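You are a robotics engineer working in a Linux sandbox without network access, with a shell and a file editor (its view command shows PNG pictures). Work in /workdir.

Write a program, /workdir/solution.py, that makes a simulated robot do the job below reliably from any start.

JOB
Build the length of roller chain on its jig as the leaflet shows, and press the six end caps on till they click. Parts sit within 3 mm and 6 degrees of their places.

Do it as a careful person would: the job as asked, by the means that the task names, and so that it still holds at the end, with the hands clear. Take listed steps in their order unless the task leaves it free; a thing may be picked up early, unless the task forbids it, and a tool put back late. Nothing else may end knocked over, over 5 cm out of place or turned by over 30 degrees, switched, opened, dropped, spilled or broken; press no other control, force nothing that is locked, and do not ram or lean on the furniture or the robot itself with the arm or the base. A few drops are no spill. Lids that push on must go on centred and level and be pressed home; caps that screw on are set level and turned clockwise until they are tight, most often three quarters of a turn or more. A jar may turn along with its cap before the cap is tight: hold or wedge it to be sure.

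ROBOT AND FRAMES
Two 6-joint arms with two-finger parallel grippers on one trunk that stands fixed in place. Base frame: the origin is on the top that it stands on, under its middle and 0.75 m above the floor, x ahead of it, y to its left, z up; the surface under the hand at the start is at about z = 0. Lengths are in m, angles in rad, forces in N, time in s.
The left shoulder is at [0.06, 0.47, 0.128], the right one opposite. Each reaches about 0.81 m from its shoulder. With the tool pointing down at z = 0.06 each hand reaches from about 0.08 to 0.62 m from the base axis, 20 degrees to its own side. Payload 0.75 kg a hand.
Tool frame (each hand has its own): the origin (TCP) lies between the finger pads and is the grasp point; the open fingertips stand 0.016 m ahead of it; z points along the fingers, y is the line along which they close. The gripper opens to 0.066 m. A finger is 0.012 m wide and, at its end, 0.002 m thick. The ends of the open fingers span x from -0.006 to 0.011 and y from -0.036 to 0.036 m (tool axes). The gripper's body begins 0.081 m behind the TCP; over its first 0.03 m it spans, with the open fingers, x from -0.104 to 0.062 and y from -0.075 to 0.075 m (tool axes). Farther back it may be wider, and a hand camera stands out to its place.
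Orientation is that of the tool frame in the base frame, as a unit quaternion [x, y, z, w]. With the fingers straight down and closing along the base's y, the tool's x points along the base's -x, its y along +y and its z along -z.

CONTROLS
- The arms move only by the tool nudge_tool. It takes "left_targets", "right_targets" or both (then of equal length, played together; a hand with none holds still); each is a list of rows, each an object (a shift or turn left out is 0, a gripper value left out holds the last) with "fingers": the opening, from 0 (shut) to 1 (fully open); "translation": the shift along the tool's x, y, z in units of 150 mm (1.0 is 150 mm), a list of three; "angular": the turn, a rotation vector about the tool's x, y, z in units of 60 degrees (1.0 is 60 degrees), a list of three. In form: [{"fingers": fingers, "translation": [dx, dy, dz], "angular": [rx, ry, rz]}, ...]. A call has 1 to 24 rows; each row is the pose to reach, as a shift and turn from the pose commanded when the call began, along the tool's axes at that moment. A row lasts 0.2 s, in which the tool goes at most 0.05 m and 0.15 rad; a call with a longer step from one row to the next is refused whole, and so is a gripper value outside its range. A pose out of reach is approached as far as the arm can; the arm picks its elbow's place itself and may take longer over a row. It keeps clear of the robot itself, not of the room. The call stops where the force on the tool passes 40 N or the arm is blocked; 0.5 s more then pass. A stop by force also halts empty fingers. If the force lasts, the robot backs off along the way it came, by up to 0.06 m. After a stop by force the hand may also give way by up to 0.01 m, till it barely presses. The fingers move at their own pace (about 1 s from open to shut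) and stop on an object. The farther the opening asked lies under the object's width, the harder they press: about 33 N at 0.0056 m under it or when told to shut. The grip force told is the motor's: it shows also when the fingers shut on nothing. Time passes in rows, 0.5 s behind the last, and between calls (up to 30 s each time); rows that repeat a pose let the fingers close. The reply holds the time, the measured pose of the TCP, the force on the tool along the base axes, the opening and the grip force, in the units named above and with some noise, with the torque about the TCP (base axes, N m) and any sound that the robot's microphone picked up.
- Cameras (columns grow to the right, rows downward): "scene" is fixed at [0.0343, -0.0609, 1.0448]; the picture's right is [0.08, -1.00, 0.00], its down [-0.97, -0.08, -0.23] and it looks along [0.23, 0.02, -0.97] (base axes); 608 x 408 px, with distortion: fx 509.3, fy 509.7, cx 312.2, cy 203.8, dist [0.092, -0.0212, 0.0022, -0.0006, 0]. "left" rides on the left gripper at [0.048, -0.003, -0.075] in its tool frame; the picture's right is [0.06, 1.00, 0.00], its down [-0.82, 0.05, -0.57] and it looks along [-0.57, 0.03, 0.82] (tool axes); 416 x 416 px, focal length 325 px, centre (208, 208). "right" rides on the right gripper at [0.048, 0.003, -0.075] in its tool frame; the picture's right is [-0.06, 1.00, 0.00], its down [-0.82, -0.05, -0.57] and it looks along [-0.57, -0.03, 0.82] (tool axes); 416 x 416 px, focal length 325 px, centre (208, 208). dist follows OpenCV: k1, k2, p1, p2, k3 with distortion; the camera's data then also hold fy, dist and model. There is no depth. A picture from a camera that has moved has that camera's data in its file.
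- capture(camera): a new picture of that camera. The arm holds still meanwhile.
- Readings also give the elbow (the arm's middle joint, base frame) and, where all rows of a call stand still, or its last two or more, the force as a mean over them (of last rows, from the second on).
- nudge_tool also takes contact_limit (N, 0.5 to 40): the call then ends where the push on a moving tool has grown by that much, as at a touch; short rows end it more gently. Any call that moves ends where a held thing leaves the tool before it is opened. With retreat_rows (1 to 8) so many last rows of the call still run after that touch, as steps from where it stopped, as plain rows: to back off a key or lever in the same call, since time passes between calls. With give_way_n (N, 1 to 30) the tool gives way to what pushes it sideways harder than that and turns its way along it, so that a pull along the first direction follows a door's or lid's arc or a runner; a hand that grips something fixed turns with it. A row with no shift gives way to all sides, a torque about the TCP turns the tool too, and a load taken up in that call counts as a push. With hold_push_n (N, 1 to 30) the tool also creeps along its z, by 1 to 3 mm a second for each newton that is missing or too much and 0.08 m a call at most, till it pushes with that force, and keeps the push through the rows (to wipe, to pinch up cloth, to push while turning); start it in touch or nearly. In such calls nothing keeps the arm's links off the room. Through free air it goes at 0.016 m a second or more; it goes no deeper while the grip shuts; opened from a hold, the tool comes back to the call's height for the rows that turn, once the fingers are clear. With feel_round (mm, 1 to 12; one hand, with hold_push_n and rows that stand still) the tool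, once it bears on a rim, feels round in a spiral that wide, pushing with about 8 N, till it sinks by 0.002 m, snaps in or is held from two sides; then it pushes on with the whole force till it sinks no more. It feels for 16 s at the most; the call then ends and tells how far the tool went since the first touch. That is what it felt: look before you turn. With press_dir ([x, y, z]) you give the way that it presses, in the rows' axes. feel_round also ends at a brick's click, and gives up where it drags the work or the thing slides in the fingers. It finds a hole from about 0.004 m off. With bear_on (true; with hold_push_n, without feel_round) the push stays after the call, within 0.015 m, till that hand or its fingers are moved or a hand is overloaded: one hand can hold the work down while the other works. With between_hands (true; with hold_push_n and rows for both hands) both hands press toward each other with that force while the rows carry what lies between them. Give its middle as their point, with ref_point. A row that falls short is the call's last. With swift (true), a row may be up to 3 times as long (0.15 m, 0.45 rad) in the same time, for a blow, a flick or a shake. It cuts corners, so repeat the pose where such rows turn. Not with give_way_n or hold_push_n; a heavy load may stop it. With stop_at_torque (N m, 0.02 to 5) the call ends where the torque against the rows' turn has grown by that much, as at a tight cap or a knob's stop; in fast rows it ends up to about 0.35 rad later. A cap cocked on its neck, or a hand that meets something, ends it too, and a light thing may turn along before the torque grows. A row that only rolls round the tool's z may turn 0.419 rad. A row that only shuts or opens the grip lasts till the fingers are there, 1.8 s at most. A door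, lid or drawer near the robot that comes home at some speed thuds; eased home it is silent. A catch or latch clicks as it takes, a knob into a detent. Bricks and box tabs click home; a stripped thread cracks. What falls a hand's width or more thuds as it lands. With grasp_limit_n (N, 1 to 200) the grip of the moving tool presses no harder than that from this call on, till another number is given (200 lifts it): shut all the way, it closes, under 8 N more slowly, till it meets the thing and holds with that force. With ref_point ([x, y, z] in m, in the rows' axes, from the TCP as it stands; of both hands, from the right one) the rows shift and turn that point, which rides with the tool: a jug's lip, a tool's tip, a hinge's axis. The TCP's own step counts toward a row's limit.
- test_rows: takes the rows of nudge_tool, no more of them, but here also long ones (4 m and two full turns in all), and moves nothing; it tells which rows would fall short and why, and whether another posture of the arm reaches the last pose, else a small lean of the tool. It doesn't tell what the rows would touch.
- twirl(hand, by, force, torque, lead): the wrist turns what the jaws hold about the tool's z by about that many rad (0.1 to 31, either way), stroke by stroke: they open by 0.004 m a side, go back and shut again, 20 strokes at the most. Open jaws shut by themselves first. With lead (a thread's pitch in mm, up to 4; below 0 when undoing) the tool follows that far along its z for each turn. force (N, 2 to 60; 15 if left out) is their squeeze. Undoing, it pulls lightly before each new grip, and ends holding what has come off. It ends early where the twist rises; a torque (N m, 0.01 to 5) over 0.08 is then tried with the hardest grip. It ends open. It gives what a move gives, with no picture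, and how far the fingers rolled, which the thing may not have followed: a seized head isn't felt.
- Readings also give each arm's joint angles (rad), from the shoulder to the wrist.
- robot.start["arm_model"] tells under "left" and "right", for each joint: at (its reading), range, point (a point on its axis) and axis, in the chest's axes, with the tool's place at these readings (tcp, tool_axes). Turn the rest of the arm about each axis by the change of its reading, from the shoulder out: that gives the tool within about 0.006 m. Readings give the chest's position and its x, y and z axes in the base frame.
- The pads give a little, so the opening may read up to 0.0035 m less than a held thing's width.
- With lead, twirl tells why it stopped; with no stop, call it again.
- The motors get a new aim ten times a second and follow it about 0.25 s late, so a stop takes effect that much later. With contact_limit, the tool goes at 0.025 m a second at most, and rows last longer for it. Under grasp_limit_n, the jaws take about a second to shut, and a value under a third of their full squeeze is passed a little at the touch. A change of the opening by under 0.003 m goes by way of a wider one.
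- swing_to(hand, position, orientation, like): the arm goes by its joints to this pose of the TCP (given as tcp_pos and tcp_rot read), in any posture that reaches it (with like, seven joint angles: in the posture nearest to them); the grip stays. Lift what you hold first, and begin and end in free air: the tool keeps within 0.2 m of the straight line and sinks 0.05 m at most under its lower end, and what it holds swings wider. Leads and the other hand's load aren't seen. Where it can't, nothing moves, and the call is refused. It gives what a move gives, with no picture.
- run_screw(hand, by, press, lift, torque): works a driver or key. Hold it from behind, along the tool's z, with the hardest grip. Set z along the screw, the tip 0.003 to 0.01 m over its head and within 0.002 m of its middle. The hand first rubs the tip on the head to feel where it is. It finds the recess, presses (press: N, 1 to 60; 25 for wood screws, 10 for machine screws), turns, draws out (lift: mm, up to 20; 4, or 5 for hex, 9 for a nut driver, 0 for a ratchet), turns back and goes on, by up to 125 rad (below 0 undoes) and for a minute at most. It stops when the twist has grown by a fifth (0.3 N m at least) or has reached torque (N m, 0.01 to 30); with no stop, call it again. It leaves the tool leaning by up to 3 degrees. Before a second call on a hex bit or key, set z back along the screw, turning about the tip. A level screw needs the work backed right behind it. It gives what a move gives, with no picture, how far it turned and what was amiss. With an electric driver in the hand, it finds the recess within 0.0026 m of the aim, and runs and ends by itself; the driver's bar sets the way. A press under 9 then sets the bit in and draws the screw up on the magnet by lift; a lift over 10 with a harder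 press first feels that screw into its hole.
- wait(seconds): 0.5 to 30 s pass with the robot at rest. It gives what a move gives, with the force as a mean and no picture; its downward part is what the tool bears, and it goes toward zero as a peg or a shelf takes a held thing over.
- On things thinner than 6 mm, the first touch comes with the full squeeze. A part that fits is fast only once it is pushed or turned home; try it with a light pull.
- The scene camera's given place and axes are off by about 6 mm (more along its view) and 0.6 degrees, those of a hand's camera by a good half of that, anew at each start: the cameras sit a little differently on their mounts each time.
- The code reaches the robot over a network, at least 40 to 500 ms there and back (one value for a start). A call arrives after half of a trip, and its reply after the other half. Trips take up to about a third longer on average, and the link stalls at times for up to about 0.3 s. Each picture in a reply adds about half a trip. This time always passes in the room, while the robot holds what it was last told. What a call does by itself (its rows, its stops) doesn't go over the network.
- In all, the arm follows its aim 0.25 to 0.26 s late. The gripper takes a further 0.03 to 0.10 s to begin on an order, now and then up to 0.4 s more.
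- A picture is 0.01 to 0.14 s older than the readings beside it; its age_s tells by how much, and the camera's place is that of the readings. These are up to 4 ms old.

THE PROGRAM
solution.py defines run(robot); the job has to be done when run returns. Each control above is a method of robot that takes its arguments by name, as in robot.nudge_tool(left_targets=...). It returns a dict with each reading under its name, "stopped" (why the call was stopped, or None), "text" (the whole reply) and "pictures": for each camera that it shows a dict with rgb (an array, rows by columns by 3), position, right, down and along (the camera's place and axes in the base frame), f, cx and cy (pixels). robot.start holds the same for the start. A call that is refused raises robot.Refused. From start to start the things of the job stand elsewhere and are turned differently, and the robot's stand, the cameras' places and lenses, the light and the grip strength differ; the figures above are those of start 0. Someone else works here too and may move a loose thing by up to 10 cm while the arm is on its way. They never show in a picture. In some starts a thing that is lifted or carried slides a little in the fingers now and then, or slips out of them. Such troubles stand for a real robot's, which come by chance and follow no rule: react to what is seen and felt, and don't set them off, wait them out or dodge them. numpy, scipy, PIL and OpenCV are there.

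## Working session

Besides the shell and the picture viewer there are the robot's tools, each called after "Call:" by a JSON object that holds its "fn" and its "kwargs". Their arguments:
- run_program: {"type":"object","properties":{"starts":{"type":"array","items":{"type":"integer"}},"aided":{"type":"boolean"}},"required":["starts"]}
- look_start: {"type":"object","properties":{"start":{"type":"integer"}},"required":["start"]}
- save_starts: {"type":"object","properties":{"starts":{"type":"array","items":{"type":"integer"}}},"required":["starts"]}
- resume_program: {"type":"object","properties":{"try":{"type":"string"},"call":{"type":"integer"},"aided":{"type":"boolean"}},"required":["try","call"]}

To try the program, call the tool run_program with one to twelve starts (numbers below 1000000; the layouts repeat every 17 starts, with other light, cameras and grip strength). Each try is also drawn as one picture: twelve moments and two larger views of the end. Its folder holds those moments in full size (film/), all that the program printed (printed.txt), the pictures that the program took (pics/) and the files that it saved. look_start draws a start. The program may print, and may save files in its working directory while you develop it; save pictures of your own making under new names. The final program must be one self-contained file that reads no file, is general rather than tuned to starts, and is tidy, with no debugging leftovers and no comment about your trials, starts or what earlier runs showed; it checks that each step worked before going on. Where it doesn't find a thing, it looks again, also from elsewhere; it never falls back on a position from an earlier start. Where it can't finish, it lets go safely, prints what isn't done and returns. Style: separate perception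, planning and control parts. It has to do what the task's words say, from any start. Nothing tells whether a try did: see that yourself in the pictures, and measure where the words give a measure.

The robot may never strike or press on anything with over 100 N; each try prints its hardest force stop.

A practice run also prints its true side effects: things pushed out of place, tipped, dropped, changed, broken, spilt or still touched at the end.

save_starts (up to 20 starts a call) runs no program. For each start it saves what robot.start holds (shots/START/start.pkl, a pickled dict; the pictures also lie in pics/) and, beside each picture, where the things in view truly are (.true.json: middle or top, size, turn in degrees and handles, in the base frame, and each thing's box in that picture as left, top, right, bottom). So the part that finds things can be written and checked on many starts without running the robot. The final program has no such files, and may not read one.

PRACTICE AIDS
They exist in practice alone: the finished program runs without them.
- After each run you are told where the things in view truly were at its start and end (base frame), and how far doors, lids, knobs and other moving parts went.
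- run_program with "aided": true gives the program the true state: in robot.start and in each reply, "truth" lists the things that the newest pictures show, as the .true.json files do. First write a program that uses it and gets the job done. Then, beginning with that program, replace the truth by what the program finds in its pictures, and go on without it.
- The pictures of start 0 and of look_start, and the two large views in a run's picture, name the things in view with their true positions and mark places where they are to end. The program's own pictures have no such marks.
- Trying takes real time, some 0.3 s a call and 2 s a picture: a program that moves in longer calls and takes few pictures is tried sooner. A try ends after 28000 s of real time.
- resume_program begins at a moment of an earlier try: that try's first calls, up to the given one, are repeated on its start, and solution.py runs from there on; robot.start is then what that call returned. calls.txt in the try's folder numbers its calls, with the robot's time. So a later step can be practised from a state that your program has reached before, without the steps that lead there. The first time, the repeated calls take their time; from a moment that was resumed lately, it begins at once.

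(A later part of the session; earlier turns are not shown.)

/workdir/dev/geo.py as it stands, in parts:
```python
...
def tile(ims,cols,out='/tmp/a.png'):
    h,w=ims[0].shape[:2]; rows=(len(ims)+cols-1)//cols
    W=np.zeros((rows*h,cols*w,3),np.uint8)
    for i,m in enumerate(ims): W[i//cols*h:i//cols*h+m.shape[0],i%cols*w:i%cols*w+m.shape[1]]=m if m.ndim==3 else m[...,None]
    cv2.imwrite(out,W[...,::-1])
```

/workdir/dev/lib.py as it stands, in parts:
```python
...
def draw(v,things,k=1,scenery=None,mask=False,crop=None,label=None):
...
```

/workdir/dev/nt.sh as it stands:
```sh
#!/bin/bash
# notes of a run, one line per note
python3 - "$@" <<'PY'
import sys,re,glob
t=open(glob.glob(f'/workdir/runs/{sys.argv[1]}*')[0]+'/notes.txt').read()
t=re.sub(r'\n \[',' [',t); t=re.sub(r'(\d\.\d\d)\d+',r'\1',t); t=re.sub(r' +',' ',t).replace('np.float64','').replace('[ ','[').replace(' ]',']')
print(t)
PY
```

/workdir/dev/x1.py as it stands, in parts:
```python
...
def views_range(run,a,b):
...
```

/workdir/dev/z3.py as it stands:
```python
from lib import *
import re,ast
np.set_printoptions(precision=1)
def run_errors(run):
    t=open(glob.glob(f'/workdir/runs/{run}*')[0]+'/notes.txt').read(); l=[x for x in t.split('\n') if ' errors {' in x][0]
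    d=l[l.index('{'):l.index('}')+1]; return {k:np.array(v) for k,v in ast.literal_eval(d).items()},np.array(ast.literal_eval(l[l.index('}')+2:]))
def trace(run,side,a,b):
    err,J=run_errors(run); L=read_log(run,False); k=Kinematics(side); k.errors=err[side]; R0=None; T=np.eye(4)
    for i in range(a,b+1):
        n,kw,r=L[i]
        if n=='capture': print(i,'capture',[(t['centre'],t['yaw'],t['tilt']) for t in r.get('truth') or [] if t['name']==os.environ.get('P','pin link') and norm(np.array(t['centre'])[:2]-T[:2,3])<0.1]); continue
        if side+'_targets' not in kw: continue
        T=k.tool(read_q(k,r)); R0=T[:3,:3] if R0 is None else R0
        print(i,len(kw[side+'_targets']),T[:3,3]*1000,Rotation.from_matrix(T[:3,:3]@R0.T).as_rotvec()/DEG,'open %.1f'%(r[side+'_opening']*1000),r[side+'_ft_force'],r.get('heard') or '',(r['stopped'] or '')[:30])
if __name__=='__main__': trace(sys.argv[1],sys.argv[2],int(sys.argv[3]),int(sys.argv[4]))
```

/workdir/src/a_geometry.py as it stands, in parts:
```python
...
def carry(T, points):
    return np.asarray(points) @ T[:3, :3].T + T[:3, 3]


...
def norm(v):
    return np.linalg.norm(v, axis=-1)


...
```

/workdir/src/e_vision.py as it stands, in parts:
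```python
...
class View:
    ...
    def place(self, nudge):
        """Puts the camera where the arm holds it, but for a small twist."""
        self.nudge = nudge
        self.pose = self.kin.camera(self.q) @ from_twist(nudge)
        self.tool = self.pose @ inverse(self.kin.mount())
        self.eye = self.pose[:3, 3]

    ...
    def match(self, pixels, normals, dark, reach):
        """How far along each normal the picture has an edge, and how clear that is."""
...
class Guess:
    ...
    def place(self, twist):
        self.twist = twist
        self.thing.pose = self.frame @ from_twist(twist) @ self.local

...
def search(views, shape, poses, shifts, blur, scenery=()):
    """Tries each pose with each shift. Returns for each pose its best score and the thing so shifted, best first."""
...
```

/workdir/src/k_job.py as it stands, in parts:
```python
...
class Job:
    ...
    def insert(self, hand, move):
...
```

```bash
cd /workdir; cat src/c_models.py src/e_vision.py
```

```text
PIN_X = 31.75 / 2


def pin_link_shape(foot=3.8, plate=7.8, pb=8.9, pt=11.1, collar=3.95, ct=25.0, pin=2.7, tip=1.6, top=145.0):
    shape = Shape('pin link')
    shape.add_link_plate(plate, pb, pt, (1, 0), (1, 0))
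    for x in (PIN_X, -PIN_X):
        shape.add_rod(x, 0, foot, 0, pb, 2, weight=0.5)
        shape.add_arc(x, 0, 0, foot, -1, 6, (0.5, 0))
        shape.add_rod(x, 0, collar, pt, ct, 3, weight=0.5)
        shape.add_rod(x, 0, pin, ct, top - 2, 16, weight=0.7)
        shape.add_rod(x, 0, pin, top - 2, top, 0, tip)
        shape.add_arc(x, 0, top, tip, 1, 8, (0.7, 0))
        shape.add_arc(x, 0, ct, collar, 1, 8, (0, 0.3))
    return shape.finish()


def inner_link_shape(plate=7.85, thick=2.7, top=14.0, bush=7.2, hole=4.4, sink=0.2):
    shape = Shape('inner link')
    shape.add_link_plate(plate, 0, thick, (0.7, 0.7), (0.4, 0.2))
    shape.add_link_plate(plate, top - thick, top, (0.4, 0.2), (1, 0.7))
    for x in (PIN_X, -PIN_X):
        shape.add_rod(x, 0, bush, thick, top - thick, 3)
        shape.add_hole(x, 0, top - sink, hole, 1, 10)
        shape.add_hole(x, 0, sink, hole, -1, 10)
    return shape.finish()


def outer_plate_shape(plate=7.85, top=2.2, hole=3.05, sink=0.5):
    shape = Shape('outer plate')
    shape.add_link_plate(plate, 0, top, (1, 0), (1, 0))
    for x in (PIN_X, -PIN_X):
        shape.add_hole(x, 0, top - sink, hole, 1, 10, dark=False)
        shape.add_hole(x, 0, sink, hole, -1, 10, dark=False)
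    return shape.finish()


def roller_shape(radius=10.27, top=108.0, hole=4.45, rim=0.3):
    shape = Shape('roller')
    shape.add_rod(0, 0, radius, 0, top, 24)
    for z, up in ((0, -1), (top, 1)):
        shape.add_arc(0, 0, z - up * rim, radius, up, 24, (1, 0.5))
        shape.add_hole(0, 0, z, hole, up, 12)
    return shape.finish()


def end_cap_shape(radius=7.9, shoulder=12.0, top=13.7, flat=6.5, hole=3.0):
    shape = Shape('end cap')
    shape.add_rod(0, 0, radius, 0, shoulder, 5)
    shape.add_rod(0, 0, radius, shoulder, top, 0, flat)
    shape.add_arc(0, 0, 0, radius, -1, 24, (1, 0.5))
    shape.add_arc(0, 0, shoulder, radius, 1, 20, (0.6, 0.3))
    shape.add_arc(0, 0, top, flat, 1, 20, (0.8, 0.8))
    shape.add_hole(0, 0, 0, hole, -1, 10)
    return shape.finish()


def jig_shape(length=230.0, width=60.3, top=20.0, hole=4.1, sink=1.0):
    shape = Shape('jig')
    shape.add_block(0, 0, length, width, 0, top, 6)
    shape.add_block(0, 0, 266, 30, 0, 9)
    for i in range(6):
        shape.add_hole((2 * i - 5) * PIN_X, 0, top - sink, hole, 1, 12)
    return shape.finish()


def plate_tray_shape(length=230.0, width=180.0, top=16.0, hy=55.0, ry=-55.0, rl=205.0, rw=9.0, rt=24.0):
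    shape = Shape('plate tray')
    shape.add_block(0, 0, length, width, 0, top, 8)
    shape.add_block(0, ry, rl, rw, top, rt, 12, 0.3)
    for x in (-70, 0, 70):
        for side in (1, -1):
            shape.add_hole(x + side * PIN_X, hy, top - 1, 4.1, 1, 8)
    return shape.finish()


def roller_tray_shape(length=210.0, width=210.0, top=16.0):
    shape = Shape('roller tray')
    shape.add_block(0, 0, length, width, 0, top, 8)
    return shape.finish()


def leaflet_shape(width=420.0, height=297.0):
    """The board, upright and facing -y, with the room that its stand takes behind it."""
    shape = Shape('leaflet')
    shape.add_block(0, 86, width, 170, 0, height)
    corners = np.array([[-1, 0, 1], [-1, 0, 0], [1, 0, 0], [1, 0, 1]]) * [width / 2, 0, height]
    front = np.array([0.0, -1.0, 0.0])
    for a, b in zip(corners, corners[1:]):
        shape.add_line(a, b, front, front, 16, (1, 1))
    return shape.finish()


def shaft_shape(radius, *places):
    """A stretch from the middle of a long part."""
    shape = Shape('shaft')
    for x in places:
        shape.add_rod(x, 0, radius, 8, 62, 7)
    return shape.finish()


def block_shape(name, length, width, height):
    shape = Shape(name)
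    shape.add_block(0, 0, length, width, 0, height)
    return shape.finish()


def post_shape(name, *levels):
    """Upright cylinders on one axis, each given by its radius and its height."""
    shape = Shape(name)
    for radius, height in levels:
        shape.add_rod(0, 0, radius, 0, height, 0)
    return shape.finish()


PIN_LINK, INNER_LINK, OUTER_PLATE = pin_link_shape(), inner_link_shape(), outer_plate_shape()
ROLLER, END_CAP = roller_shape(), end_cap_shape()
JIG, PLATE_TRAY, ROLLER_TRAY, LEAFLET = jig_shape(), plate_tray_shape(), roller_tray_shape(), leaflet_shape()
SHAFTS = {PIN_LINK: shaft_shape(2.7, PIN_X, -PIN_X), ROLLER: shaft_shape(10.27, 0)}
POLE = post_shape('pole', (66, 28), (48, 75), (22, 1000))


class Thing:
    """A shape at a pose."""

    def __init__(self, shape, T):
        self.shape, self.pose = shape, T
        self.share = self.evidence = 0.0        # how well pictures bore it out when it was fitted

    @property
    def middle(self):
        return carry(self.pose, self.shape.middle)

    def solids(self):
        return [carry(self.pose, points) for points in self.shape.solids]

    def distance(self, points):
        return self.shape.distance(carry(inverse(self.pose), points))

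    def hides(self, points, eye, margin):
        ray = eye - points
        along = np.clip(((self.middle - points) * ray).sum(1) / (ray * ray).sum(1), 0, 1)
        hidden = norm(points + along[:, None] * ray - self.middle) < self.shape.radius + max(margin, 0)
        if hidden.any():
            to_own = inverse(self.pose)
            hidden[hidden] = self.shape.hides(carry(to_own, points[hidden]), carry(to_own, eye), margin)
        return hidden


BODY = [Thing(POLE, pose())] + [Thing(post_shape('arm base', (106, 8), (70, 130)), pose([0.06, y, 0])) for y in (0.47, -0.47)]


def gaps(points, radii, things, enough=0.03):
    """How much room each ball has to the table and to the things; exact only up to what is enough."""
    flat, radii = points.reshape(-1, 3), np.broadcast_to(radii, points.shape[:-1]).ravel()
    room = np.minimum(flat[:, 2] - radii, enough)
    low, high = flat.min(0) - radii.max() - enough, flat.max(0) + radii.max() + enough
    for thing in things:
        corners = carry(thing.pose, thing.shape.corners)
        own_low, own_high = corners.min(0), corners.max(0)
        if np.all(own_low < high) and np.all(own_high > low):
            near = np.flatnonzero(np.maximum(own_low - flat, flat - own_high).max(1) < radii + enough)
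            if len(near):
                room[near] = np.minimum(room[near], thing.distance(flat[near]) - radii[near])
    return room.reshape(points.shape[:-1])


# ======================================================================================================
# Perception: pictures, and fitting the models to their edges
# ======================================================================================================

COLOUR_MIX = np.array([[1 / 3, 1 / 3, 1 / 3], [0.9, 0, -0.9], [-0.5, 1, -0.5]], np.float32)
FINGER_OUTLINE = np.array([[7.6, 0, 16.6], [-2, 0, 16.6], [7.9, 1.8, 16], [-19, 4.7, -30], [-31, 8, -62],
                           [16.2, 19.7, -25], [22, 33, -55], [-30, 70, -62], [20, 70, -62]]) * MM


def doubled(vectors):
    """Plane vectors with their angles doubled, so that opposite ones count alike."""
    x, y = vectors[..., 0], vectors[..., 1]
    return np.stack([x * x - y * y, 2 * x * y], -1)


def edge_field(rgb):
    """A picture's edges: their doubled normals, which near a length of one at clear edges."""
    mixed = cv2.GaussianBlur(rgb.astype(np.float32) @ COLOUR_MIX.T, (0, 0), 0.6)
    slopes = np.stack([cv2.Sobel(mixed, -1, dx, 1 - dx, scale=1 / 8) for dx in (1, 0)], -1)
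    return doubled(slopes).sum(2) / ((slopes ** 2).sum((2, 3))[..., None] + 4.0 ** 2)


def camera_pose(picture):
    axes = np.column_stack([picture['right'], picture['down'], picture['along']])
    return pose(picture['position'], Rotation.from_matrix(axes).as_matrix())


class View:
    """A hand camera's picture, with the joint angles that it was taken at."""

    def __init__(self, picture, kinematics, q, opening):
        self.kin, self.q, self.opening = kinematics, q, opening
        self.focal, self.centre = picture['f'], np.array([picture['cx'], picture['cy']]) - 0.5
        self.rgb = cv2.GaussianBlur(np.ascontiguousarray(picture['rgb'], np.uint8), (0, 0), 0.6)
        self.reset()

    def reset(self):
        """Places the camera and marks what the fingers leave free, by what is known of the arm by now."""
        self.place(np.zeros(6))
        self.fields = {}
        self.free = np.zeros(self.rgb.shape[:2], np.uint8)
        self.free[2:-2, 2:-2] = 1
        for side in (1, -1):
            corners = self.project(carry(self.tool, (FINGER_OUTLINE + [0, self.opening / 2, 0]) * [1, side, 1]))
            cv2.fillConvexPoly(self.free, cv2.convexHull(np.round(corners).astype(np.int32)), 0)
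        self.free = cv2.erode(self.free, np.ones((5, 5), np.uint8))

    def place(self, nudge):
        """Puts the camera where the arm holds it, but for a small twist."""
        self.nudge = nudge
        self.pose = self.kin.camera(self.q) @ from_twist(nudge)
        self.tool = self.pose @ inverse(self.kin.mount())
        self.eye = self.pose[:3, 3]

    def project(self, points):
        local = (points - self.eye) @ self.pose[:3, :3]
        return np.where(local[..., 2:] > 0.005, local[..., :2] / np.maximum(local[..., 2:], 0.005) * self.focal, 1e4) \
            + self.centre

    def pick(self, image, pixels):
        """The image's values at the nearest pixels."""
        last = np.array(image.shape[1::-1]) - 1
        pixels = np.clip(pixels + 0.5, 0, last).astype(int)
        return image[pixels[..., 1], pixels[..., 0]]

    def colours(self, pixels):
        flat = pixels.reshape(len(pixels), -1, 2).astype(np.float32)
        return cv2.remap(self.rgb, flat, None, cv2.INTER_LINEAR, borderMode=cv2.BORDER_REPLICATE) \
            .reshape(pixels.shape[:-1] + (3,)).astype(np.float32)

    def shows(self, points, scenery=(), margin=0.0):
        seen = self.pick(self.free, self.project(points)) > 0
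        for thing in scenery:
            if seen.any():
                seen[seen] = ~thing.hides(points[seen], self.eye, margin)
        return seen

    def edges(self, thing, scenery=()):
        """The thing's edges that are in sight: points (in its frame), their normals in the picture, which of them
        ring a dark hole (the normal points out of it), and weights."""
        points, tangents, dark, weights = thing.shape.edges(carry(inverse(thing.pose), self.eye))
        seen = self.shows(carry(thing.pose, points), [other for other in scenery if other is not thing], -0.15 * MM)
        points, tangents = points[seen], tangents[seen]
        at, along, out = self.project(carry(thing.pose, points + 0.1 * MM * np.array(
            [0 * tangents, tangents, np.cross(tangents, UP)])))
        normals = unit(along - at)[:, ::-1] * [1, -1]
        normals *= np.where(((out - at) * normals).sum(1) < 0, -1, 1)[:, None]
        return points, normals, dark[seen], weights[seen]

    def match(self, pixels, normals, dark, reach):
        """How far along each normal the picture has an edge, and how clear that is."""
        offsets = np.arange(-np.ceil(2 * reach) - 2, np.ceil(2 * reach) + 3) / 2
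        sideways = np.array([-0.8, 0, 0.8])[:, None] * (normals[:, ::-1] * [1, -1])[:, None, None]
        profile = self.colours(pixels[:, None, None] + offsets[:, None, None] * normals[:, None, None] + sideways)
        steps = (profile[:, 2:] - profile[:, :-2]).mean(2) @ COLOUR_MIX.T
        strength = np.where(dark[:, None], np.maximum(steps[..., 0], 0), norm(steps))
        before, here, after, offsets = strength[:, :-2], strength[:, 1:-1], strength[:, 2:], offsets[2:-2]
        merit = (here >= before) * (here > after) * np.sqrt(here) * np.exp(-(offsets / reach) ** 2)
        best = np.arange(len(merit)), merit.argmax(1)
        a, b, c = before[best], here[best], after[best]
        fine = np.clip(0.25 * (a - c) / np.minimum(a - 2 * b + c, -1e-6), -0.25, 0.25)
        return offsets[best[1]] + fine, (merit[best] > 0) * np.clip((b - 3) / 7, 0, 1)

    def field(self, blur):
        if blur not in self.fields:
            field = edge_field(self.rgb) * self.free[..., None]
            self.fields[blur] = (127 * cv2.GaussianBlur(field, (0, 0), blur)).astype(np.int8)
        return self.fields[blur]

    def cover(self, solids, grow):
        """The pixels covered by the convex solids, each given by points; grown or shrunk by so many pixels."""
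        mask = np.zeros_like(self.free)
        for points in solids:
            pixels = self.project(points[(points - self.eye) @ self.pose[:3, 2] > 0.01])
            if len(pixels) > 2:
                cv2.fillConvexPoly(mask, cv2.convexHull(np.round(pixels).astype(np.int32)), 1)
        return (cv2.dilate if grow > 0 else cv2.erode)(mask, np.ones((2 * abs(grow) + 1,) * 2, np.uint8)) > 0

    def oddness(self, fixtures, others):
        """How unlike the table or the fixture's top each pixel is; infinite where known things cover it."""
        free = (self.free > 0) & ~self.cover([solid for thing in others for solid in thing.solids()], 3)
        surfaces = [free & ~self.cover([solid for thing in fixtures for solid in thing.solids()], 3)]
        for thing in fixtures:
            body = thing.solids()[0]
            surfaces.append(free & self.cover([body[body[:, 2] > body[:, 2].max() - MM]], -2))
        odd = np.full(self.free.shape, np.inf, np.float32)
        for mask in surfaces:
            if mask.sum() > 1500:
                filled = np.where(mask[..., None], self.rgb, np.median(self.rgb[mask][::7], 0).astype(np.uint8))
                around = cv2.resize(cv2.medianBlur(filled[::4, ::4], 21), mask.shape[::-1])
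                unlike = np.log((filled + np.float32(12)) / (around + np.float32(12))) @ COLOUR_MIX.T
                odd[mask] = cv2.blur(np.minimum(norm(unlike * np.float32([1, 2.5, 2.5])), 0.8), (5, 5))[mask]
        return odd

    def agreement(self, pixels, normals, blur):
        """How well the picture has edges with these normals at these pixels, from -1 to 1."""
        found, wanted = self.pick(self.field(blur), pixels), doubled(normals)
        return (found[..., 0] * wanted[:, 0] + found[..., 1] * wanted[:, 1]) / 127


class Chart:
    """A grid over a part of the table, onto which pictures are laid. Its columns go along x, its rows along y."""

    def __init__(self, low, high, step):
        self.step = step
        x, y = np.meshgrid(np.arange(low[0], high[0], step), np.arange(low[1], high[1], step))
        self.places = np.dstack([x, y, 0 * x])

    def outlines(self, views, height, blur):
        """The edges that the views show in the level at this height, as their mean over the views."""
        total, count = 0.0, 0.0
        for view in views:
            pixels = view.project(self.places + height * UP)
            seen = cv2.erode(view.pick(view.free, pixels), np.ones((3, 3), np.uint8)).astype(np.float32)[..., None]
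            total, count = total + edge_field(view.colours(pixels)) * seen, count + seen
        return cv2.GaussianBlur(total / np.maximum(count, 1), (0, 0), blur / self.step)

    def best_outline(self, field, shape, yaws, scales=(1.0,)):
        """The score, pose and scale with which the shape, seen from above, best fits the field of edges."""
        points, tangents, _, weights = shape.edges(10 * UP)
        best = (-np.inf, None, None)
        for yaw, scale in itertools.product(yaws, scales):
            cells = np.round(scale * (points @ rot_z(yaw).T)[:, :2] / self.step).astype(int)
            corner = cells.min(0)
            template = np.zeros((*(np.ptp(cells, axis=0)[::-1] + 1), 2), np.float32)
            np.add.at(template, tuple((cells - corner).T[::-1]),
                      -doubled(tangents @ rot_z(yaw).T) * weights[:, None] / weights.sum())
            _, score, _, (column, row) = cv2.minMaxLoc(cv2.matchTemplate(field, template, cv2.TM_CCORR))
            if score > best[0]:
                best = score, pose(self.places[row, column] - np.r_[corner, 0] * self.step, rot_z(yaw)), scale
        return best


class Guess:
    """A thing that is thought to lie where it is now, but for a twist about a frame with a given spread."""

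    def __init__(self, thing, spread, frame=None):
        self.thing, self.spread = thing, np.array(spread, float)
        self.frame = pose(thing.middle) if frame is None else frame
        self.local = inverse(self.frame) @ thing.pose
        self.twist = np.zeros(6)

    def place(self, twist):
        self.twist = twist
        self.thing.pose = self.frame @ from_twist(twist) @ self.local

    def slopes(self, points, gradients):
        """Takes gradients by the points' places to gradients by the twist."""
        axes, pivot = self.frame[:3, :3], carry(self.frame, self.twist[:3])
        return np.hstack([gradients @ axes, np.cross(points - pivot, gradients) @ axes])


STEADY = np.array([0.25 * MM, 0.25 * MM, 0.5 * MM, 0.0008, 0.0008, 0.0008])


def fit(views, guesses, reaches, scenery=(), wobble=None, arms=()):
    """Moves the guessed things till their edges lie on the pictures' edges, which are sought within each of the
    reaches (in pixels) in turn. With a wobble, each camera may move by so much too; with arms, their errors are
    fitted as well."""
    spreads = [guess.spread for guess in guesses] + [kin.SPREAD for kin in arms] \
        + ([] if wobble is None else [wobble] * len(views))
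    slots = np.split(np.arange(sum(map(len, spreads))), np.cumsum([len(s) for s in spreads])[:-1])
    spread = np.concatenate(spreads)
    arm_slots, view_slots = dict(zip(arms, slots[len(guesses):])), slots[len(guesses) + len(arms):]
    for reach in reaches:
        sightings = []
        for (v, view), (g, guess) in itertools.product(enumerate(views), enumerate(guesses)):
            points, normals, dark, weights = view.edges(guess.thing, scenery)
            if len(points) > 3:
                pixels = view.project(carry(guess.thing.pose, points))
                offsets, clear = view.match(pixels, normals, dark, reach)
                sightings.append((v, g, points, normals, (pixels * normals).sum(1) + offsets, weights * clear))
        for scale in (0.6 * reach, 0.4 * reach, 0.3 * reach):
            state = np.concatenate([guess.twist for guess in guesses] + [kin.errors for kin in arms]
                                   + [view.nudge for view in views if wobble is not None])
            H, b = np.zeros((len(state), len(state))), np.zeros(len(state))
            for v, g, points, normals, found, weights in sightings:
                view, points = views[v], carry(guesses[g].thing.pose, points)
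                local = (points - view.eye) @ view.pose[:3, :3]
                misses = found - (view.project(points) * normals).sum(1)
                by_local = np.column_stack([normals, -(normals * local[:, :2]).sum(1) / local[:, 2]]) \
                    * view.focal / local[:, 2:]
                by_camera = np.hstack([-by_local, np.cross(by_local, local)])
                columns = [(slots[g], guesses[g].slopes(points, by_local @ view.pose[:3, :3].T))]
                if view.kin in arm_slots:
                    columns.append((arm_slots[view.kin], by_camera @ view.kin.camera_by_errors(view.q)))
                if wobble is not None:
                    columns.append((view_slots[v], by_camera))
                where, J = np.concatenate([c[0] for c in columns]), np.hstack([c[1] for c in columns])
                weighted = J.T * weights / (1 + (misses / scale) ** 2) ** 2 / max(scale, 0.6) ** 2
                H[np.ix_(where, where)] += weighted @ J
                b[where] += weighted @ misses
            state = state + spread * np.linalg.solve(H * np.outer(spread, spread) + np.eye(len(state)),
                                                     b * spread - state / np.maximum(spread, 1e-12))
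            for guess, slot in zip(guesses, slots):
                guess.place(state[slot])
            for kin, slot in arm_slots.items():
                kin.errors = state[slot]
            for v, view in enumerate(views):
                view.place(view.nudge if wobble is None else state[view_slots[v]])


def support(views, thing, scenery=()):
    """The share of the thing's edges in sight that the pictures bear out, and how much of them is in sight."""
    total = count = 0.0
    for view in views:
        points, normals, dark, weights = view.edges(thing, scenery)
        total += weights @ view.agreement(view.project(carry(thing.pose, points)), normals, 0.5)
        count += weights.sum()
    return total / max(count, 1.0), count


def search(views, shape, poses, shifts, blur, scenery=()):
    """Tries each pose with each shift. Returns for each pose its best score and the thing so shifted, best first."""
    found = []
    for T in poses:
        thing, totals, count = Thing(shape, T), np.zeros(len(shifts)), 5.0
        for view in views:
            points, normals, _, weights = view.edges(thing, scenery)
            pixels = view.project(carry(T, points) + shifts[:, None])
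            totals += view.agreement(pixels, normals, blur) @ weights
            count += weights.sum()
        thing.pose, thing.evidence = shifted(T, shifts[totals.argmax()]), totals.max() - 0.2 * count
        found.append((totals.max() / count, thing))
    return sorted(found, key=lambda entry: -entry[0])
```

```bash
cd /workdir; cat dev/lib.py dev/x1.py dev/x6.py dev/y1.py dev/devwrap.py; ls runs/024_start154 | head -20
```

```text
"""Loads the sources into this namespace, plus helpers for logs."""
import sys, glob, pickle, time, os
sys.path.insert(0,'/workdir/dev')
for _f in sorted(glob.glob('/workdir/src/*.py')): exec(compile(open(_f).read(),_f,'exec'))
from geo import tile
note=lambda *a: None
np.set_printoptions(suppress=True,linewidth=200,precision=2)
CAL10 = dict(left=[2.9,-0.5,-1.3,1.4,0.5,0.7, -0.8,1.4,5.4,10.7,7.5,-3.5, 5.3,1.3,2.3,2.5,-5.5,0.1],
           right=[-2.7,1.3,0,0.5,-1.6,0.5, 10.6,-12.5,-2.5,-49.7,25.4,16.5, 2.3,1.9,1.2,-4.4,13.0,0.9])
def cam_pose(p):
    return pose(p['position'],Rotation.from_matrix(np.array([p['right'],p['down'],p['along']]).T).as_matrix())
def read_q(kin,r):
    s=kin.side
    return kin.refine(np.delete(r[s+'_joint angles'],2),np.array(r[s+'_tcp_pos']),Rotation.from_quat(r[s+'_tcp_rot']).as_matrix(),0.001)
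def old_views(run,kins=None):
    L=pickle.load(open(f'/workdir/runs/{run}/log.pkl','rb'))
    if kins is None:
        kins={s:Kinematics(s) for s in SIDES}
        st=L[0][2] if 'left' in L[0][2].get('pictures',{}) else pickle.load(open('/workdir/shots/%s/start.pkl'%run.split('start')[1],'rb'))
        for s,k in kins.items(): k.given_mount=inverse(k.read_pose(read_q(k,st)))@cam_pose(st['pictures'][s])
    out=[]; last=L[0][2]
    for i,(n,kw,r) in enumerate(L):
        if n=='capture':
            s=kw['camera']
            if s=='scene': continue
            k=kins[s]; p=r['pictures'][s]; T=cam_pose(p)@inverse(k.given_mount)
            v=View(p,k,k.refine(read_q(k,last),T[:3,3],T[:3,:3],0.0001),last[s+'_opening']); v.truth=r.get('truth'); v.n=i; v.opening=last[s+'_opening']; v.raw=p['rgb']; out.append(v)
        elif 'left_tcp_pos' in r: last=r
    return kins,out
def draw(v,things,k=1,scenery=None,mask=False,crop=None,label=None):
    im=cv2.resize(getattr(v,'raw',v.rgb),None,fx=k,fy=k,interpolation=cv2.INTER_CUBIC)
    if mask:
        m=cv2.resize(v.free,None,fx=k,fy=k,interpolation=cv2.INTER_NEAREST); im[cv2.morphologyEx(m,cv2.MORPH_GRADIENT,np.ones((2,2),np.uint8))>0]=(255,0,0)
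    for t in things:
        for u in v.project(carry(t.pose,v.edges(t,things if scenery is None else scenery)[0])): cv2.circle(im,tuple(np.round(((u+0.5)*k-0.5)*16).astype(int)),8 if k<2 else 14,(0,255,0),-1,cv2.LINE_AA,4)
    if crop is not None:
        c=np.clip((v.project(np.array(crop[0]))*k).astype(int),crop[1]//2,416*k-crop[1]//2); h=crop[1]//2
        im=im[c[1]-h:c[1]+h,c[0]-h:c[0]+h]
    im=np.ascontiguousarray(im[::-1,::-1])
    cv2.putText(im,str(getattr(v,'n','')) if label is None else label,(3,14),0,0.5,(255,0,0),1)
    return im
def read_log(run,decode=True):
    d=run if os.path.isdir(run) else glob.glob(f'/workdir/runs/{run}*')[0]
    f=open(d+'/log.pkl','rb'); L=[]
    while True:
        try: n,kw,r=pickle.load(f)
        except Exception: return L
        if decode:
            for p in r['pictures'].values(): p['rgb']=cv2.imdecode(np.frombuffer(p['rgb'],np.uint8),cv2.IMREAD_COLOR)
        L.append((n,kw,r))
def log_views(run,errors=None):
    L=read_log(run); st=L[0][2]; kins={s:Kinematics(s) for s in SIDES}; out=[]; last=st; truth={}
    for s,k in kins.items():
        k.given_mount=inverse(k.read_pose(read_q(k,st)))@cam_pose(st['pictures'][s])
        if errors is not None: k.errors=errors[s]
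    for i,(n,kw,r) in enumerate(L):
        for t in r.get('truth') or []: truth[(t['name'],round(t['centre'][0]*100),round(t['centre'][1]*100))]=t
        if n=='capture' and kw['camera']!='scene':
            s=kw['camera']; k=kins[s]; p=r['pictures'][s]; T=cam_pose(p)@inverse(k.given_mount)
            v=View(p,k,k.refine(read_q(k,last),T[:3,3],T[:3,:3],0.0001),last[s+'_opening']); v.truth=r.get('truth'); v.n=i; v.raw=p['rgb']; out.append(v)
        elif 'left_tcp_pos' in r: last=r
    return kins,out,list(truth.values())
def top(a): return np.ascontiguousarray(a[::-1,::-1])
def survey(n):
    d=glob.glob(f'/workdir/runs/01[56]_start{n}')[0]
    err,J=pickle.load(open(d+'/cal.pkl','rb'))
    kins,V,truth=log_views(d,err)
    return kins,V,truth,Thing(JIG,J)
def survey2(n):
    d=glob.glob(f'/workdir/runs/01[56]_start{n}')[0]
    err,P=pickle.load(open(f'/tmp/cal2_{n}.pkl','rb'))
    kins,V,truth=log_views(d,err)
    return kins,V,truth,[Thing(s,T) for s,T in zip((JIG,PLATE_TRAY,ROLLER_TRAY,LEAFLET),P)]
"""Builds the scene offline from a range of a run's views and dumps it."""
from lib import *
from z3 import run_errors
SH={s.name:s for s in (PIN_LINK,INNER_LINK,OUTER_PLATE,ROLLER,END_CAP,PLATE_TRAY,ROLLER_TRAY,LEAFLET)}
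def views_range(run,a,b):
    err,J=run_errors(run); L=read_log(run,False); st=L[0][2]; kins={s:Kinematics(s) for s in SIDES}; out=[]; last=st
    for s,k in kins.items():
        k.given_mount=inverse(k.read_pose(read_q(k,st)))@cam_pose(st['pictures'][s]); k.errors=err[s]
    for i,(n,kw,r) in enumerate(L):
        if n=='capture' and a<=i<=b:
            s=kw['camera']; k=kins[s]; p=r['pictures'][s]; p['rgb']=cv2.imdecode(np.frombuffer(p['rgb'],np.uint8),cv2.IMREAD_COLOR); T=cam_pose(p)@inverse(k.given_mount)
            v=View(p,k,k.refine(read_q(k,last),T[:3,3],T[:3,:3],0.0001),last[s+'_opening']); v.truth=r.get('truth'); v.n=i; v.raw=p['rgb']; out.append(v)
        elif 'left_tcp_pos' in r: last=r
    return list(kins.values()),out,J
def scene_of(run,a,b,filled=()):
    kins,V,J=views_range(run,a,b); sc=Scene(Thing(JIG,J)); f=f'/tmp/sc_{run}_{a}_{b}.pkl'
    for i in filled: sc.slots[i].filled=True
    if os.path.exists(f):
        F,Lo=pickle.load(open(f,'rb')); sc.trays=[Thing(SH[n],T) for n,T in F if n!='leaflet']; sc.leaflet=[Thing(SH[n],T) for n,T in F if n=='leaflet'][0]; sc.loose=[Thing(SH[n],T) for n,T in Lo]
    else:
        sc.find_fixtures(V); sc.find_parts(V)
        pickle.dump(([(t.shape.name,t.pose) for t in sc.trays+[sc.leaflet]],[(t.shape.name,t.pose) for t in sc.loose]),open(f,'wb'))
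    return kins,V,sc
if __name__=='__main__':
    t=time.time(); kins,V,sc=scene_of(sys.argv[1],int(sys.argv[2]),int(sys.argv[3]),map(int,sys.argv[4:]))
    print([sum(p.shape is s[0] for p in sc.loose) for s in STEPS],time.time()-t); print(np.array(sc.spots(V)[:10])*1000)
"""raw pictures of a run by call number"""
from x1 import *
run=sys.argv[1]; ns=list(map(int,sys.argv[2:])); kins,V,J=views_range(run,min(ns),max(ns))
tile([draw(v,[],1) for v in V if v.n in ns],4)
from x8 import *
ims=[]; run=sys.argv[1]
for a in sys.argv[2:]:
    if '_' in a: run=a; continue
    e=[e for e in D if e['run']==run and e['n']==int(a)][0]; g=grasp_of(e); v=view_of(e); sh=SH[e['name']]; T=v.tool@held_of(e,g)
    c=(carry(v.tool,g.pinch),400)
    ims+= [draw(v,[],2,crop=c),draw(v,[Thing(sh,T)],2,crop=c)]
    print(a,e['truth'] and (e['truth']['centre'],e['truth']['tilt']),carry(T,sh.middle)*1000)
tile(ims,4)


# ---- development logging (not part of the final program) ----
import pickle as _pickle, time as _time, traceback as _traceback
_run = run


class _Logged:
    def __init__(self, robot):
        self._robot, self.start, self.Refused = robot, robot.start, robot.Refused
        self._file, self.count = open('log.pkl', 'wb'), 0
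        self._put('start', {}, robot.start)
        globals()['DEV'] = self

    def _put(self, name, arguments, reply):
        reply = dict(reply)
        reply['pictures'] = {k: dict(p, rgb=cv2.imencode('.png', np.asarray(p['rgb'], np.uint8))[1].tobytes())
                             for k, p in reply.get('pictures', {}).items()}
        if reply.get('truth'): self.truth = reply['truth']
        _pickle.dump((name, arguments, reply), self._file); self._file.flush()

    def __getattr__(self, name):
        def call(**arguments):
            reply = getattr(self._robot, name)(**arguments)
            self.count += 1
            self._put(name, arguments, reply)
            if reply.get('stopped') or 'out of reach' in reply['text']:
                note('   !!', reply.get('stopped'), [l for l in reply['text'].split('\n') if 'out of reach' in l])
            if reply.get('heard'): note('   heard', reply['heard'])
            return reply
        return call


_notes = None


def note(*a):
    global _notes
    if _notes is None: _notes = open('notes.txt', 'w')
    print('#%d' % DEV.count, *a, file=_notes, flush=True)


def run(robot):
    np.set_printoptions(suppress=True, linewidth=200, precision=1)
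    t0, c0 = _time.time(), _time.process_time()
    logged = _Logged(robot)
    try: _run(logged)
    except Exception: note(_traceback.format_exc()); raise
    finally: print('calls %d real %.0f cpu %.0f' % (logged.count, _time.time() - t0, _time.process_time() - c0))
calls.txt
film
film.png
log.pkl
notes.txt
pics
printed.txt
solution.py
```

```bash
cd /workdir; dev/nt.sh 024_start154 | awk '{n=$1; gsub(/[^0-9]/,"",n); if (n+0>=930 && n+0<=1330) print}' | cut -c1-190 | head -120
```

```text
#932 side 0.91 [0.1 -0.7 1.1 0.1 0.1 -0.2]
#932 MOVE end cap 6 right 0.0 [241.6 -430.1 24.8] slot w 15.8 lean 0 at [0. 0. 8.5] deep 12.0
#935 close 0.9 0.91 46 [-0.1 0.4 -0.5 -0.1 -0.1 0.]
#942 take miss [0.7 -0.1 -0.1] open 15.0
#947 in hand 0.75 [0.6 0.1 -0.4 0.2 -0.4 0.1]
#951 dip [[0.9 1.1 -6.9]]
#952 in hand 0.81 [0.6 0.1 -0.3 0.2 -0.4 0.1]
#952 enter [0. 0.] [[1.4 1.5 -7.2]]
#954 heard snap
#954 press 8.0 [1.7 0.7 0.6]
#962 seat end cap 6 0.7 0.7 -1.0
#966 side 0.73 [0.1 1.3 0.8 0. -0.1 1.]
#966 MOVE end cap 3 right 9.2 [239.9 -364.9 22.1] [140. -13.3 10.4] w 15.8 lean 125 at [0. 0. 6.5] deep 13.5
#970 close 0.71 0.69 42 [0.1 -0.5 0.7 -3.8 1.7 0.]
#978 take miss [1.1 -0.4 1.1] open 15.0
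#984 in hand 0.75 [-0.1 0. -0.7 0.2 12.2 0.3]
#996 side 0.52 [-0.9 -3.7 -0.8 -3.6 0.1 0.8]
#998 MOVE end cap 3 left 7.1 [143.3 -19. 8.2] [380. -33.3 10.4] w 15.8 lean 125 at [0. 0. 6.5] deep 13.5
#1001 close 0.55 0.59 52 [-0.4 0.2 -0.1 0.5 -0.1 -0.1]
#1007 take miss [-0.1 -0. -0.] open 14.7
#1012 in hand 0.77 [-0.3 -0.4 0.4 -1.7 14.9 -2.6]
#1030 side 0.65 [-1. 1.3 -1.4 0.4 0.1 -0.1]
#1030 MOVE end cap 3 right 2.1 [378.7 -38.4 8.2] slot w 15.8 lean 60 at [0. 0. 8.5] deep 12.0
#1033 close 0.69 0.66 36 [-0.3 -0.5 -0.6 -2.1 0.2 0.5]
#1040 take miss [0.1 0.3 0.6] open 14.5
#1046 in hand 0.74 [-2.5 0.3 5. -0.7 -2.4 -0.6]
#1049 dip [[2.2 1.5 -2.1]]
#1051 in hand 0.62 [-2.2 0.2 4.3 -0.5 -3. -0.4]
#1051 enter [0. 0.] [[4.2 3.4 -2.4]]
#1053 in hand 0.7 [-1.8 0.2 3.9 -0.6 -2.5 -0.5]
#1059 dip [[0.4 1.1 -1.9]]
#1061 in hand 0.6 [-1.7 0.3 3.6 -0.5 -2.8 -0.7]
#1061 enter [0. 0.] [[2.8 3.4 -2.2]]
#1063 in hand 0.69 [-1.7 0.3 3.6 -0.7 -2.5 -0.8]
#1069 dip [[1.3 1.4 -1.7]]
#1071 in hand 0.6 [-1.6 0.1 3.2 -0.3 -3. -0.5]
#1071 enter [0. 0.] [[4. 4.3 -2.1]]
#1073 in hand 0.74 [-2.5 0.1 5. -0.3 -2.5 -0.5]
#1079 dip [[0.9 1.2 -1.8]]
#1081 in hand 0.63 [-2.1 -0.2 4.2 0.6 -2.9 -0.1]
#1081 enter [1.6 0.] [[2.3 3.1 -2.]]
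#1083 in hand 0.7 [-2. -0.2 4. 0.7 -2.8 -0.3]
#1087 dip [[-0. 0.5 -1.9]]
#1089 in hand 0.66 [-1.9 -0.1 4. 0.5 -2.5 -0.5]
#1089 enter [-1.6 0.] [[2.1 2.7 -2.4]]
#1091 in hand 0.72 [-4.2 0.1 7.8 -0.1 -2.3 -0.8]
#1096 dip [[0.1 1. -2.4]]
#1098 in hand 0.65 [-4. 0.3 7.7 -0.6 -2. -1.2]
#1098 enter [0.8 1.4] [[1.8 3.4 -2.9]]
#1100 in hand 0.74 [-2.2 0.6 4.6 -1.4 -2.5 -1.9]
#1105 dip [[1.8 -0.3 -2.]]
#1107 in hand 0.63 [-5.8 0. 10.5 0.2 -3. -0.8]
#1107 enter [-0.8 -1.4] [[10.9 0.9 -2.3]]
#1109 in hand 0.68 [-5.5 -0.1 9.9 0.5 -3.1 -0.6]
#1114 dip [[-0.3 1.5 -5.1]]
#1116 in hand 0.67 [-3.1 -0.7 5.9 2.2 -3.1 0.3]
#1116 enter [-0.8 1.4] [[-4.5 1.4 -10.9]]
#1121 press 14.0 [2.1 3.6 -2.]
#1123 heard thud
#1124 heard thud, thud
#1129 seat end cap 3 0.01 0.01 2.0
#1129 PRESS end cap 3 right 0.0 0.0
#1139 slid 15.83 [-0.7 -0.8 -0.5]
#1147 press 23.0 [0.1 0.9 -7.4]
#1155 seat end cap 3 0.04 0.04 2.0
#1155 PRESS end cap 3 right 0.0 0.0
#1165 slid 17.95 [0.1 -0.4 1.3]
#1173 press 23.0 [1.8 1.8 -7.4]
#1181 seat end cap 3 0.03 0.03 2.0
#1181 SETBACK end cap 3 is not in its place
#1258 seat end cap 3 0.02 0.02 2.0
#1258 found [0, 0, 0, 0, 0] 2
#1291 found [0, 0, 0, 0, 0] 2
#1325 found [0, 0, 0, 0, 0] 2
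```

```bash
cd /workdir/dev; cat > /tmp/a1.py <<'E'
import sys; sys.path.insert(0,'/workdir/dev')
from x1 import *
kins,V,J=views_range('024_start154',963,1051)
ims=[]
for v in V:
    caps=[t for t in (v.truth or []) if 'cap' in t['name'] and t['centre'][2]<0.14 or 'cap' in t['name'] and abs(t['centre'][0]-0.26)>0.02]
    print(v.n,[(np.round(np.array(t['centre'])*1000),t['tilt'],t.get('yaw')) for t in caps])
    c={964:(0.24,-0.365,0.022),966:(0.24,-0.365,0.022),970:(0.24,-0.365,0.022),994:(0.143,-0.019,0.008),996:(0.143,-0.019,0.008),1001:(0.143,-0.019,0.008),1028:(0.379,-0.038,0.008),1030:(0.379,-0.038,0.008),1033:(0.379,-0.038,0.008)}.get(v.n)
    if c is None: c=carry(v.tool,np.array([0,0,0.012]))
    ims.append(draw(v,[],4,crop=(c,300)))
tile(ims,5)
E
python /tmp/a1.py
```

```text
964 [(array([ 229., -367.,   23.]), 0, -89.0)]
966 [(array([ 229., -367.,   23.]), 0, -89.0)]
970 [(array([ 229., -367.,   23.]), 0, -89.0)]
984 [(array([131., -21.,  40.]), 82, 22.0)]
994 [(array([136., -19.,   8.]), 86, 87.0)]
996 [(array([136., -19.,   8.]), 86, 87.0)]
1001 [(array([136., -19.,   8.]), 86, 87.0)]
1012 [(array([371., -46.,  43.]), 87, 152.0)]
1028 [(array([372., -41.,   8.]), 86, 89.0)]
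1030 [(array([372., -41.,   8.]), 86, 89.0)]
1033 [(array([372., -41.,   8.]), 86, 89.0)]
1046 []
1051 []
```

View /tmp/a.png

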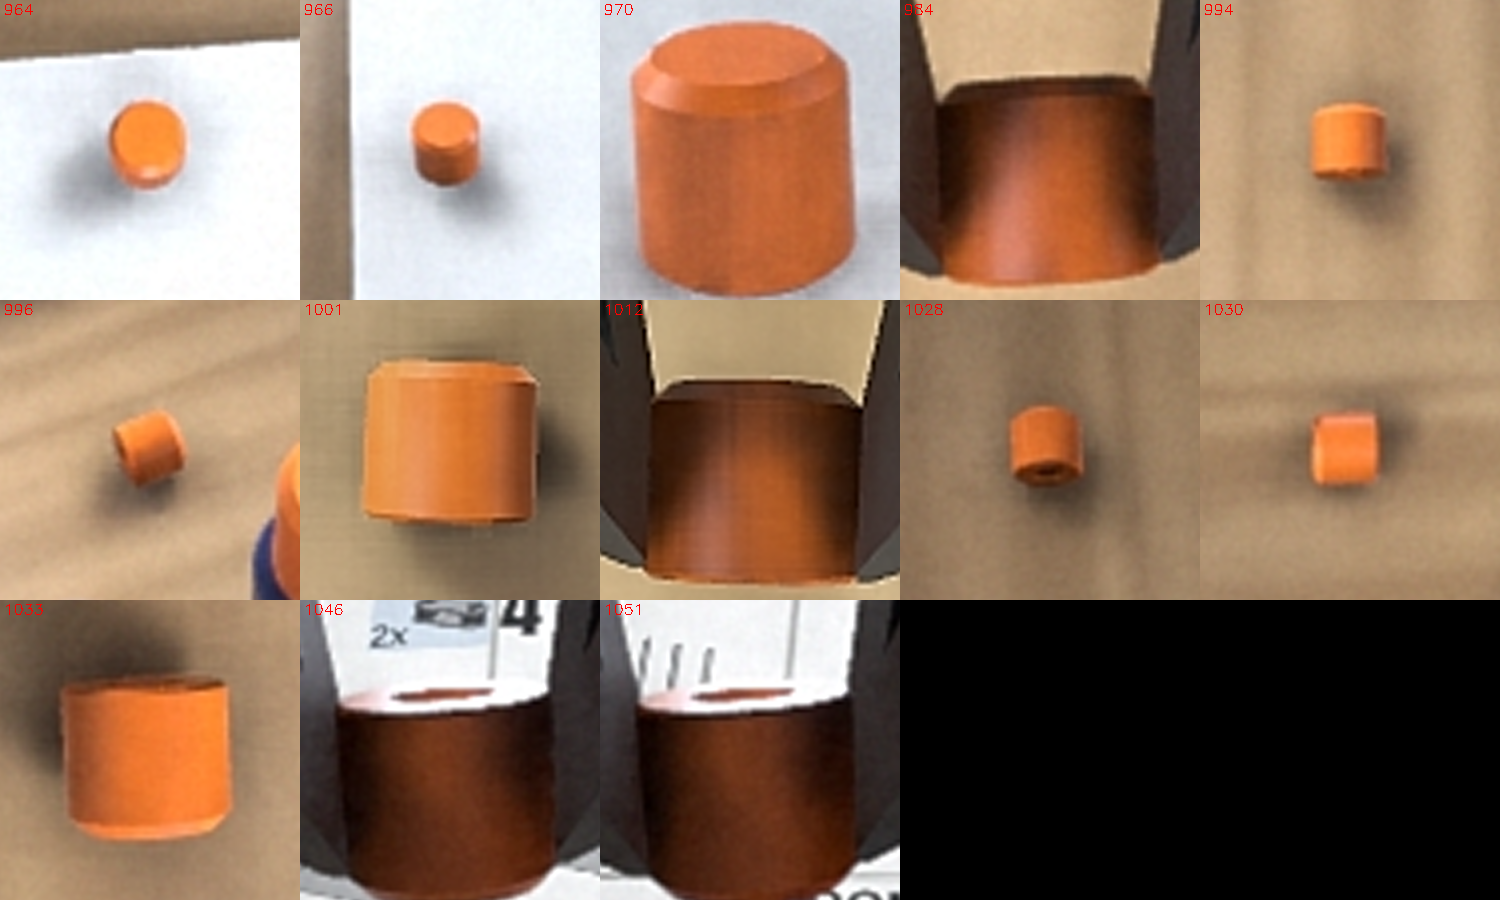

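```bash
cd /workdir/dev; cat z3.py | head -20; cat > a2.py <<'E'
"""Dataset of picks: side views and close view with the noted place."""
from x1 import *
import re,subprocess
out=[]
for d in sorted(glob.glob('/workdir/runs/02[24]_start*')+glob.glob('/workdir/runs/019_start*')):
    run=os.path.basename(d); t=subprocess.run(['/workdir/dev/nt.sh',run],capture_output=True,text=True).stdout.split('\n')
    picks=[]; side=None
    for l in t:
        m=re.match(r'#(\d+) (side|MOVE|close) (.*)',l)
        if not m: continue
        n=int(m[1])
        if m[2]=='side': side=n
        if m[2]=='MOVE':
            name=re.match(r'(\D+) \d',m[3])[1]; mid=np.array(re.search(r'\[([^\]]*)\]',m[3])[1].split(),float)/1000
            picks.append(dict(run=run,name=name,side=side,mid=mid,close=None))
        if m[2]=='close' and picks: picks[-1]['close']=n
    picks=[p for p in picks if p['name']=='end cap' and p['close']]
    if not picks: continue
    try: kins,V,J=views_range(run,picks[0]['side']-8,picks[-1]['close'])
    except Exception as e: print(run,e); continue
    for p in picks:
        s=[v for v in V if v.n<=p['side']][-2:]; c=[v for v in V if v.n==p['close']]
        p['views']=[dict(rgb=cv2.imencode('.png',v.raw)[1].tobytes(),f=v.focal,c=v.centre,q=v.q,opening=v.opening,side=v.kin.side,errors=v.kin.errors,mount=v.kin.given_mount,n=v.n) for v in s+c]
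        tr=[x for v in s+c for x in (v.truth or []) if 'cap' in x['name'] and norm(np.array(x['centre'])-p['mid'])<0.025]
        p['truth']=tr[-1] if tr else None
        out.append(p)
pickle.dump(out,open('/tmp/capp.pkl','wb')); print(len(out))
E
timeout 550 python a2.py
```

```text
from lib import *
import re,ast
np.set_printoptions(precision=1)
def run_errors(run):
    t=open(glob.glob(f'/workdir/runs/{run}*')[0]+'/notes.txt').read(); l=[x for x in t.split('\n') if ' errors {' in x][0]
    d=l[l.index('{'):l.index('}')+1]; return {k:np.array(v) for k,v in ast.literal_eval(d).items()},np.array(ast.literal_eval(l[l.index('}')+2:]))
def trace(run,side,a,b):
    err,J=run_errors(run); L=read_log(run,False); k=Kinematics(side); k.errors=err[side]; R0=None; T=np.eye(4)
    for i in range(a,b+1):
        n,kw,r=L[i]
        if n=='capture': print(i,'capture',[(t['centre'],t['yaw'],t['tilt']) for t in r.get('truth') or [] if t['name']==os.environ.get('P','pin link') and norm(np.array(t['centre'])[:2]-T[:2,3])<0.1]); continue
        if side+'_targets' not in kw: continue
        T=k.tool(read_q(k,r)); R0=T[:3,:3] if R0 is None else R0
        print(i,len(kw[side+'_targets']),T[:3,3]*1000,Rotation.from_matrix(T[:3,:3]@R0.T).as_rotvec()/DEG,'open %.1f'%(r[side+'_opening']*1000),r[side+'_ft_force'],r.get('heard') or '',(r['stopped'] or '')[:30])
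if __name__=='__main__': trace(sys.argv[1],sys.argv[2],int(sys.argv[3]),int(sys.argv[4]))
180
```

```bash
cd /workdir/dev; grep -c . /tmp/m1.txt; grep inf /tmp/m1.txt | cut -c1-150 | head -40; cat x8.py y6.py
```

```text
496
116 inner_link cost inf [162. 517.   6.] yaw 101 near arm base 7 121s
116 inner_link cost inf [160. 459.   6.] yaw 101 near arm base 2 33s
116 inner_link cost inf [166. 449.   6.] yaw 101 near arm base 3 32s
from lib import *
SH={s.name:s for s in (PIN_LINK,INNER_LINK,OUTER_PLATE,ROLLER,END_CAP)}
D=pickle.load(open('/tmp/inhand.pkl','rb'))
def grasps_of(e):
    return [g for g in GRASPS[SH[e['name']]] if abs(g.width*1000-e['w'])<0.1 and round(np.arccos(-g.pose[2,2])/DEG)==e['lean'] and norm(carry(g.pose,g.pinch)*1000-e['at'])<0.2 and abs(g.pinch[2]*1000-e['deep'])<0.1]
def held_of(e,g): return pose(g.pinch)@from_twist(e['tw']/[1000,1000,1000,57,57,57])@pose(-g.pinch)@inverse(g.pose)
def grasp_of(e): return max(grasps_of(e),key=lambda g:abs((e['tool']@held_of(e,g))[2,2]))
def view_of(e):
    k=Kinematics(e['side']); k.errors,k.given_mount=e['kin']; p=dict(e['pic']); p['rgb']=cv2.imdecode(np.frombuffer(p['rgb'],np.uint8),cv2.IMREAD_COLOR)
    v=View(p,k,e['q'],e['opening']); v.raw=p['rgb']; v.n=e['n']; return v
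if __name__=='__main__':
  import collections; np.set_printoptions(precision=1)
  G=collections.defaultdict(list)
  for e in D:
    if e['truth'] is None: continue
    g=grasp_of(e); T=e['tool']@held_of(e,g); tilt=np.arccos(abs(T[2,2]))/DEG; tt=min(e['truth']['tilt'],180-e['truth']['tilt'])
    d=(carry(T,SH[e['name']].middle)-e['truth']['centre'])*1000
    G[e['name'],e['lean']].append((abs(tilt-tt),abs(e['tw'][4])))
    if abs(tilt-tt)>2.6 : print(e['run'],e['n'],e['name'],e['lean'],e['share'],e['tw'],'tilt %.1f true %d'%(tilt,tt),d)
  for k in sorted(G):
    if k[0]=='roller': a=np.array(G[k]); print(k,len(a),np.percentile(a[:,0],[50,90,100]),np.percentile(a[:,1],[50,90,100]))
"""in_hand on the stored cases."""
from x8 import *
import collections
K=int(sys.argv[1]); C=collections.Counter(); N=collections.Counter(); np.set_printoptions(precision=1)
last=None
for r in pickle.load(open(f'/tmp/trials_{K}.pkl','rb')):
    e=D[r['i']]; sh=SH[e['name']]
    if e['name']!='roller' and r['kind']!='real' and r['i']%6>1: continue
    if last!=r['i']: v=view_of(e); last=r['i']
    seen=in_hand(v,Thing(sh,r['held']),r['pinch']); P=seen.pose
    T=e['tool']@(r['ref'] if r['ref'] is not None else r['held']); ft=feet(sh,T)
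    tw=to_twist(pose(-r['pinch'])@P@inverse(r['held'])@pose(r['pinch']))
    err=norm(carry(e['tool']@P,ft)[:,:2]-carry(T,ft)[:,:2]).max()*1000 if r['ref'] is not None else norm(tw[3:])*100
    grp=e['name'] if e['name']!='roller' else 'roller'+('B' if 25<=e['lean']<=35 else 'M' if e['lean']==45 else '')
    N[grp,r['kind']]+=1; C[grp,r['kind']]+=err>2.5
    if err>2.5 and r['kind']!='turn' or err>1.5 and r['kind']=='real': print(e['run'],e['n'],e['name'],e['lean'],r['kind'],'err %.1f share %.2f was %.2f'%(err,seen.share,e['share']),tw*[1000,1000,1000,57,57,57],e['tw'])
print(' | '.join(g[:7]+' '+','.join('%d/%d'%(C[g,k],N[g,k]) for k in ('real','slide','turn')) for g in sorted({k[0] for k in N})))
```

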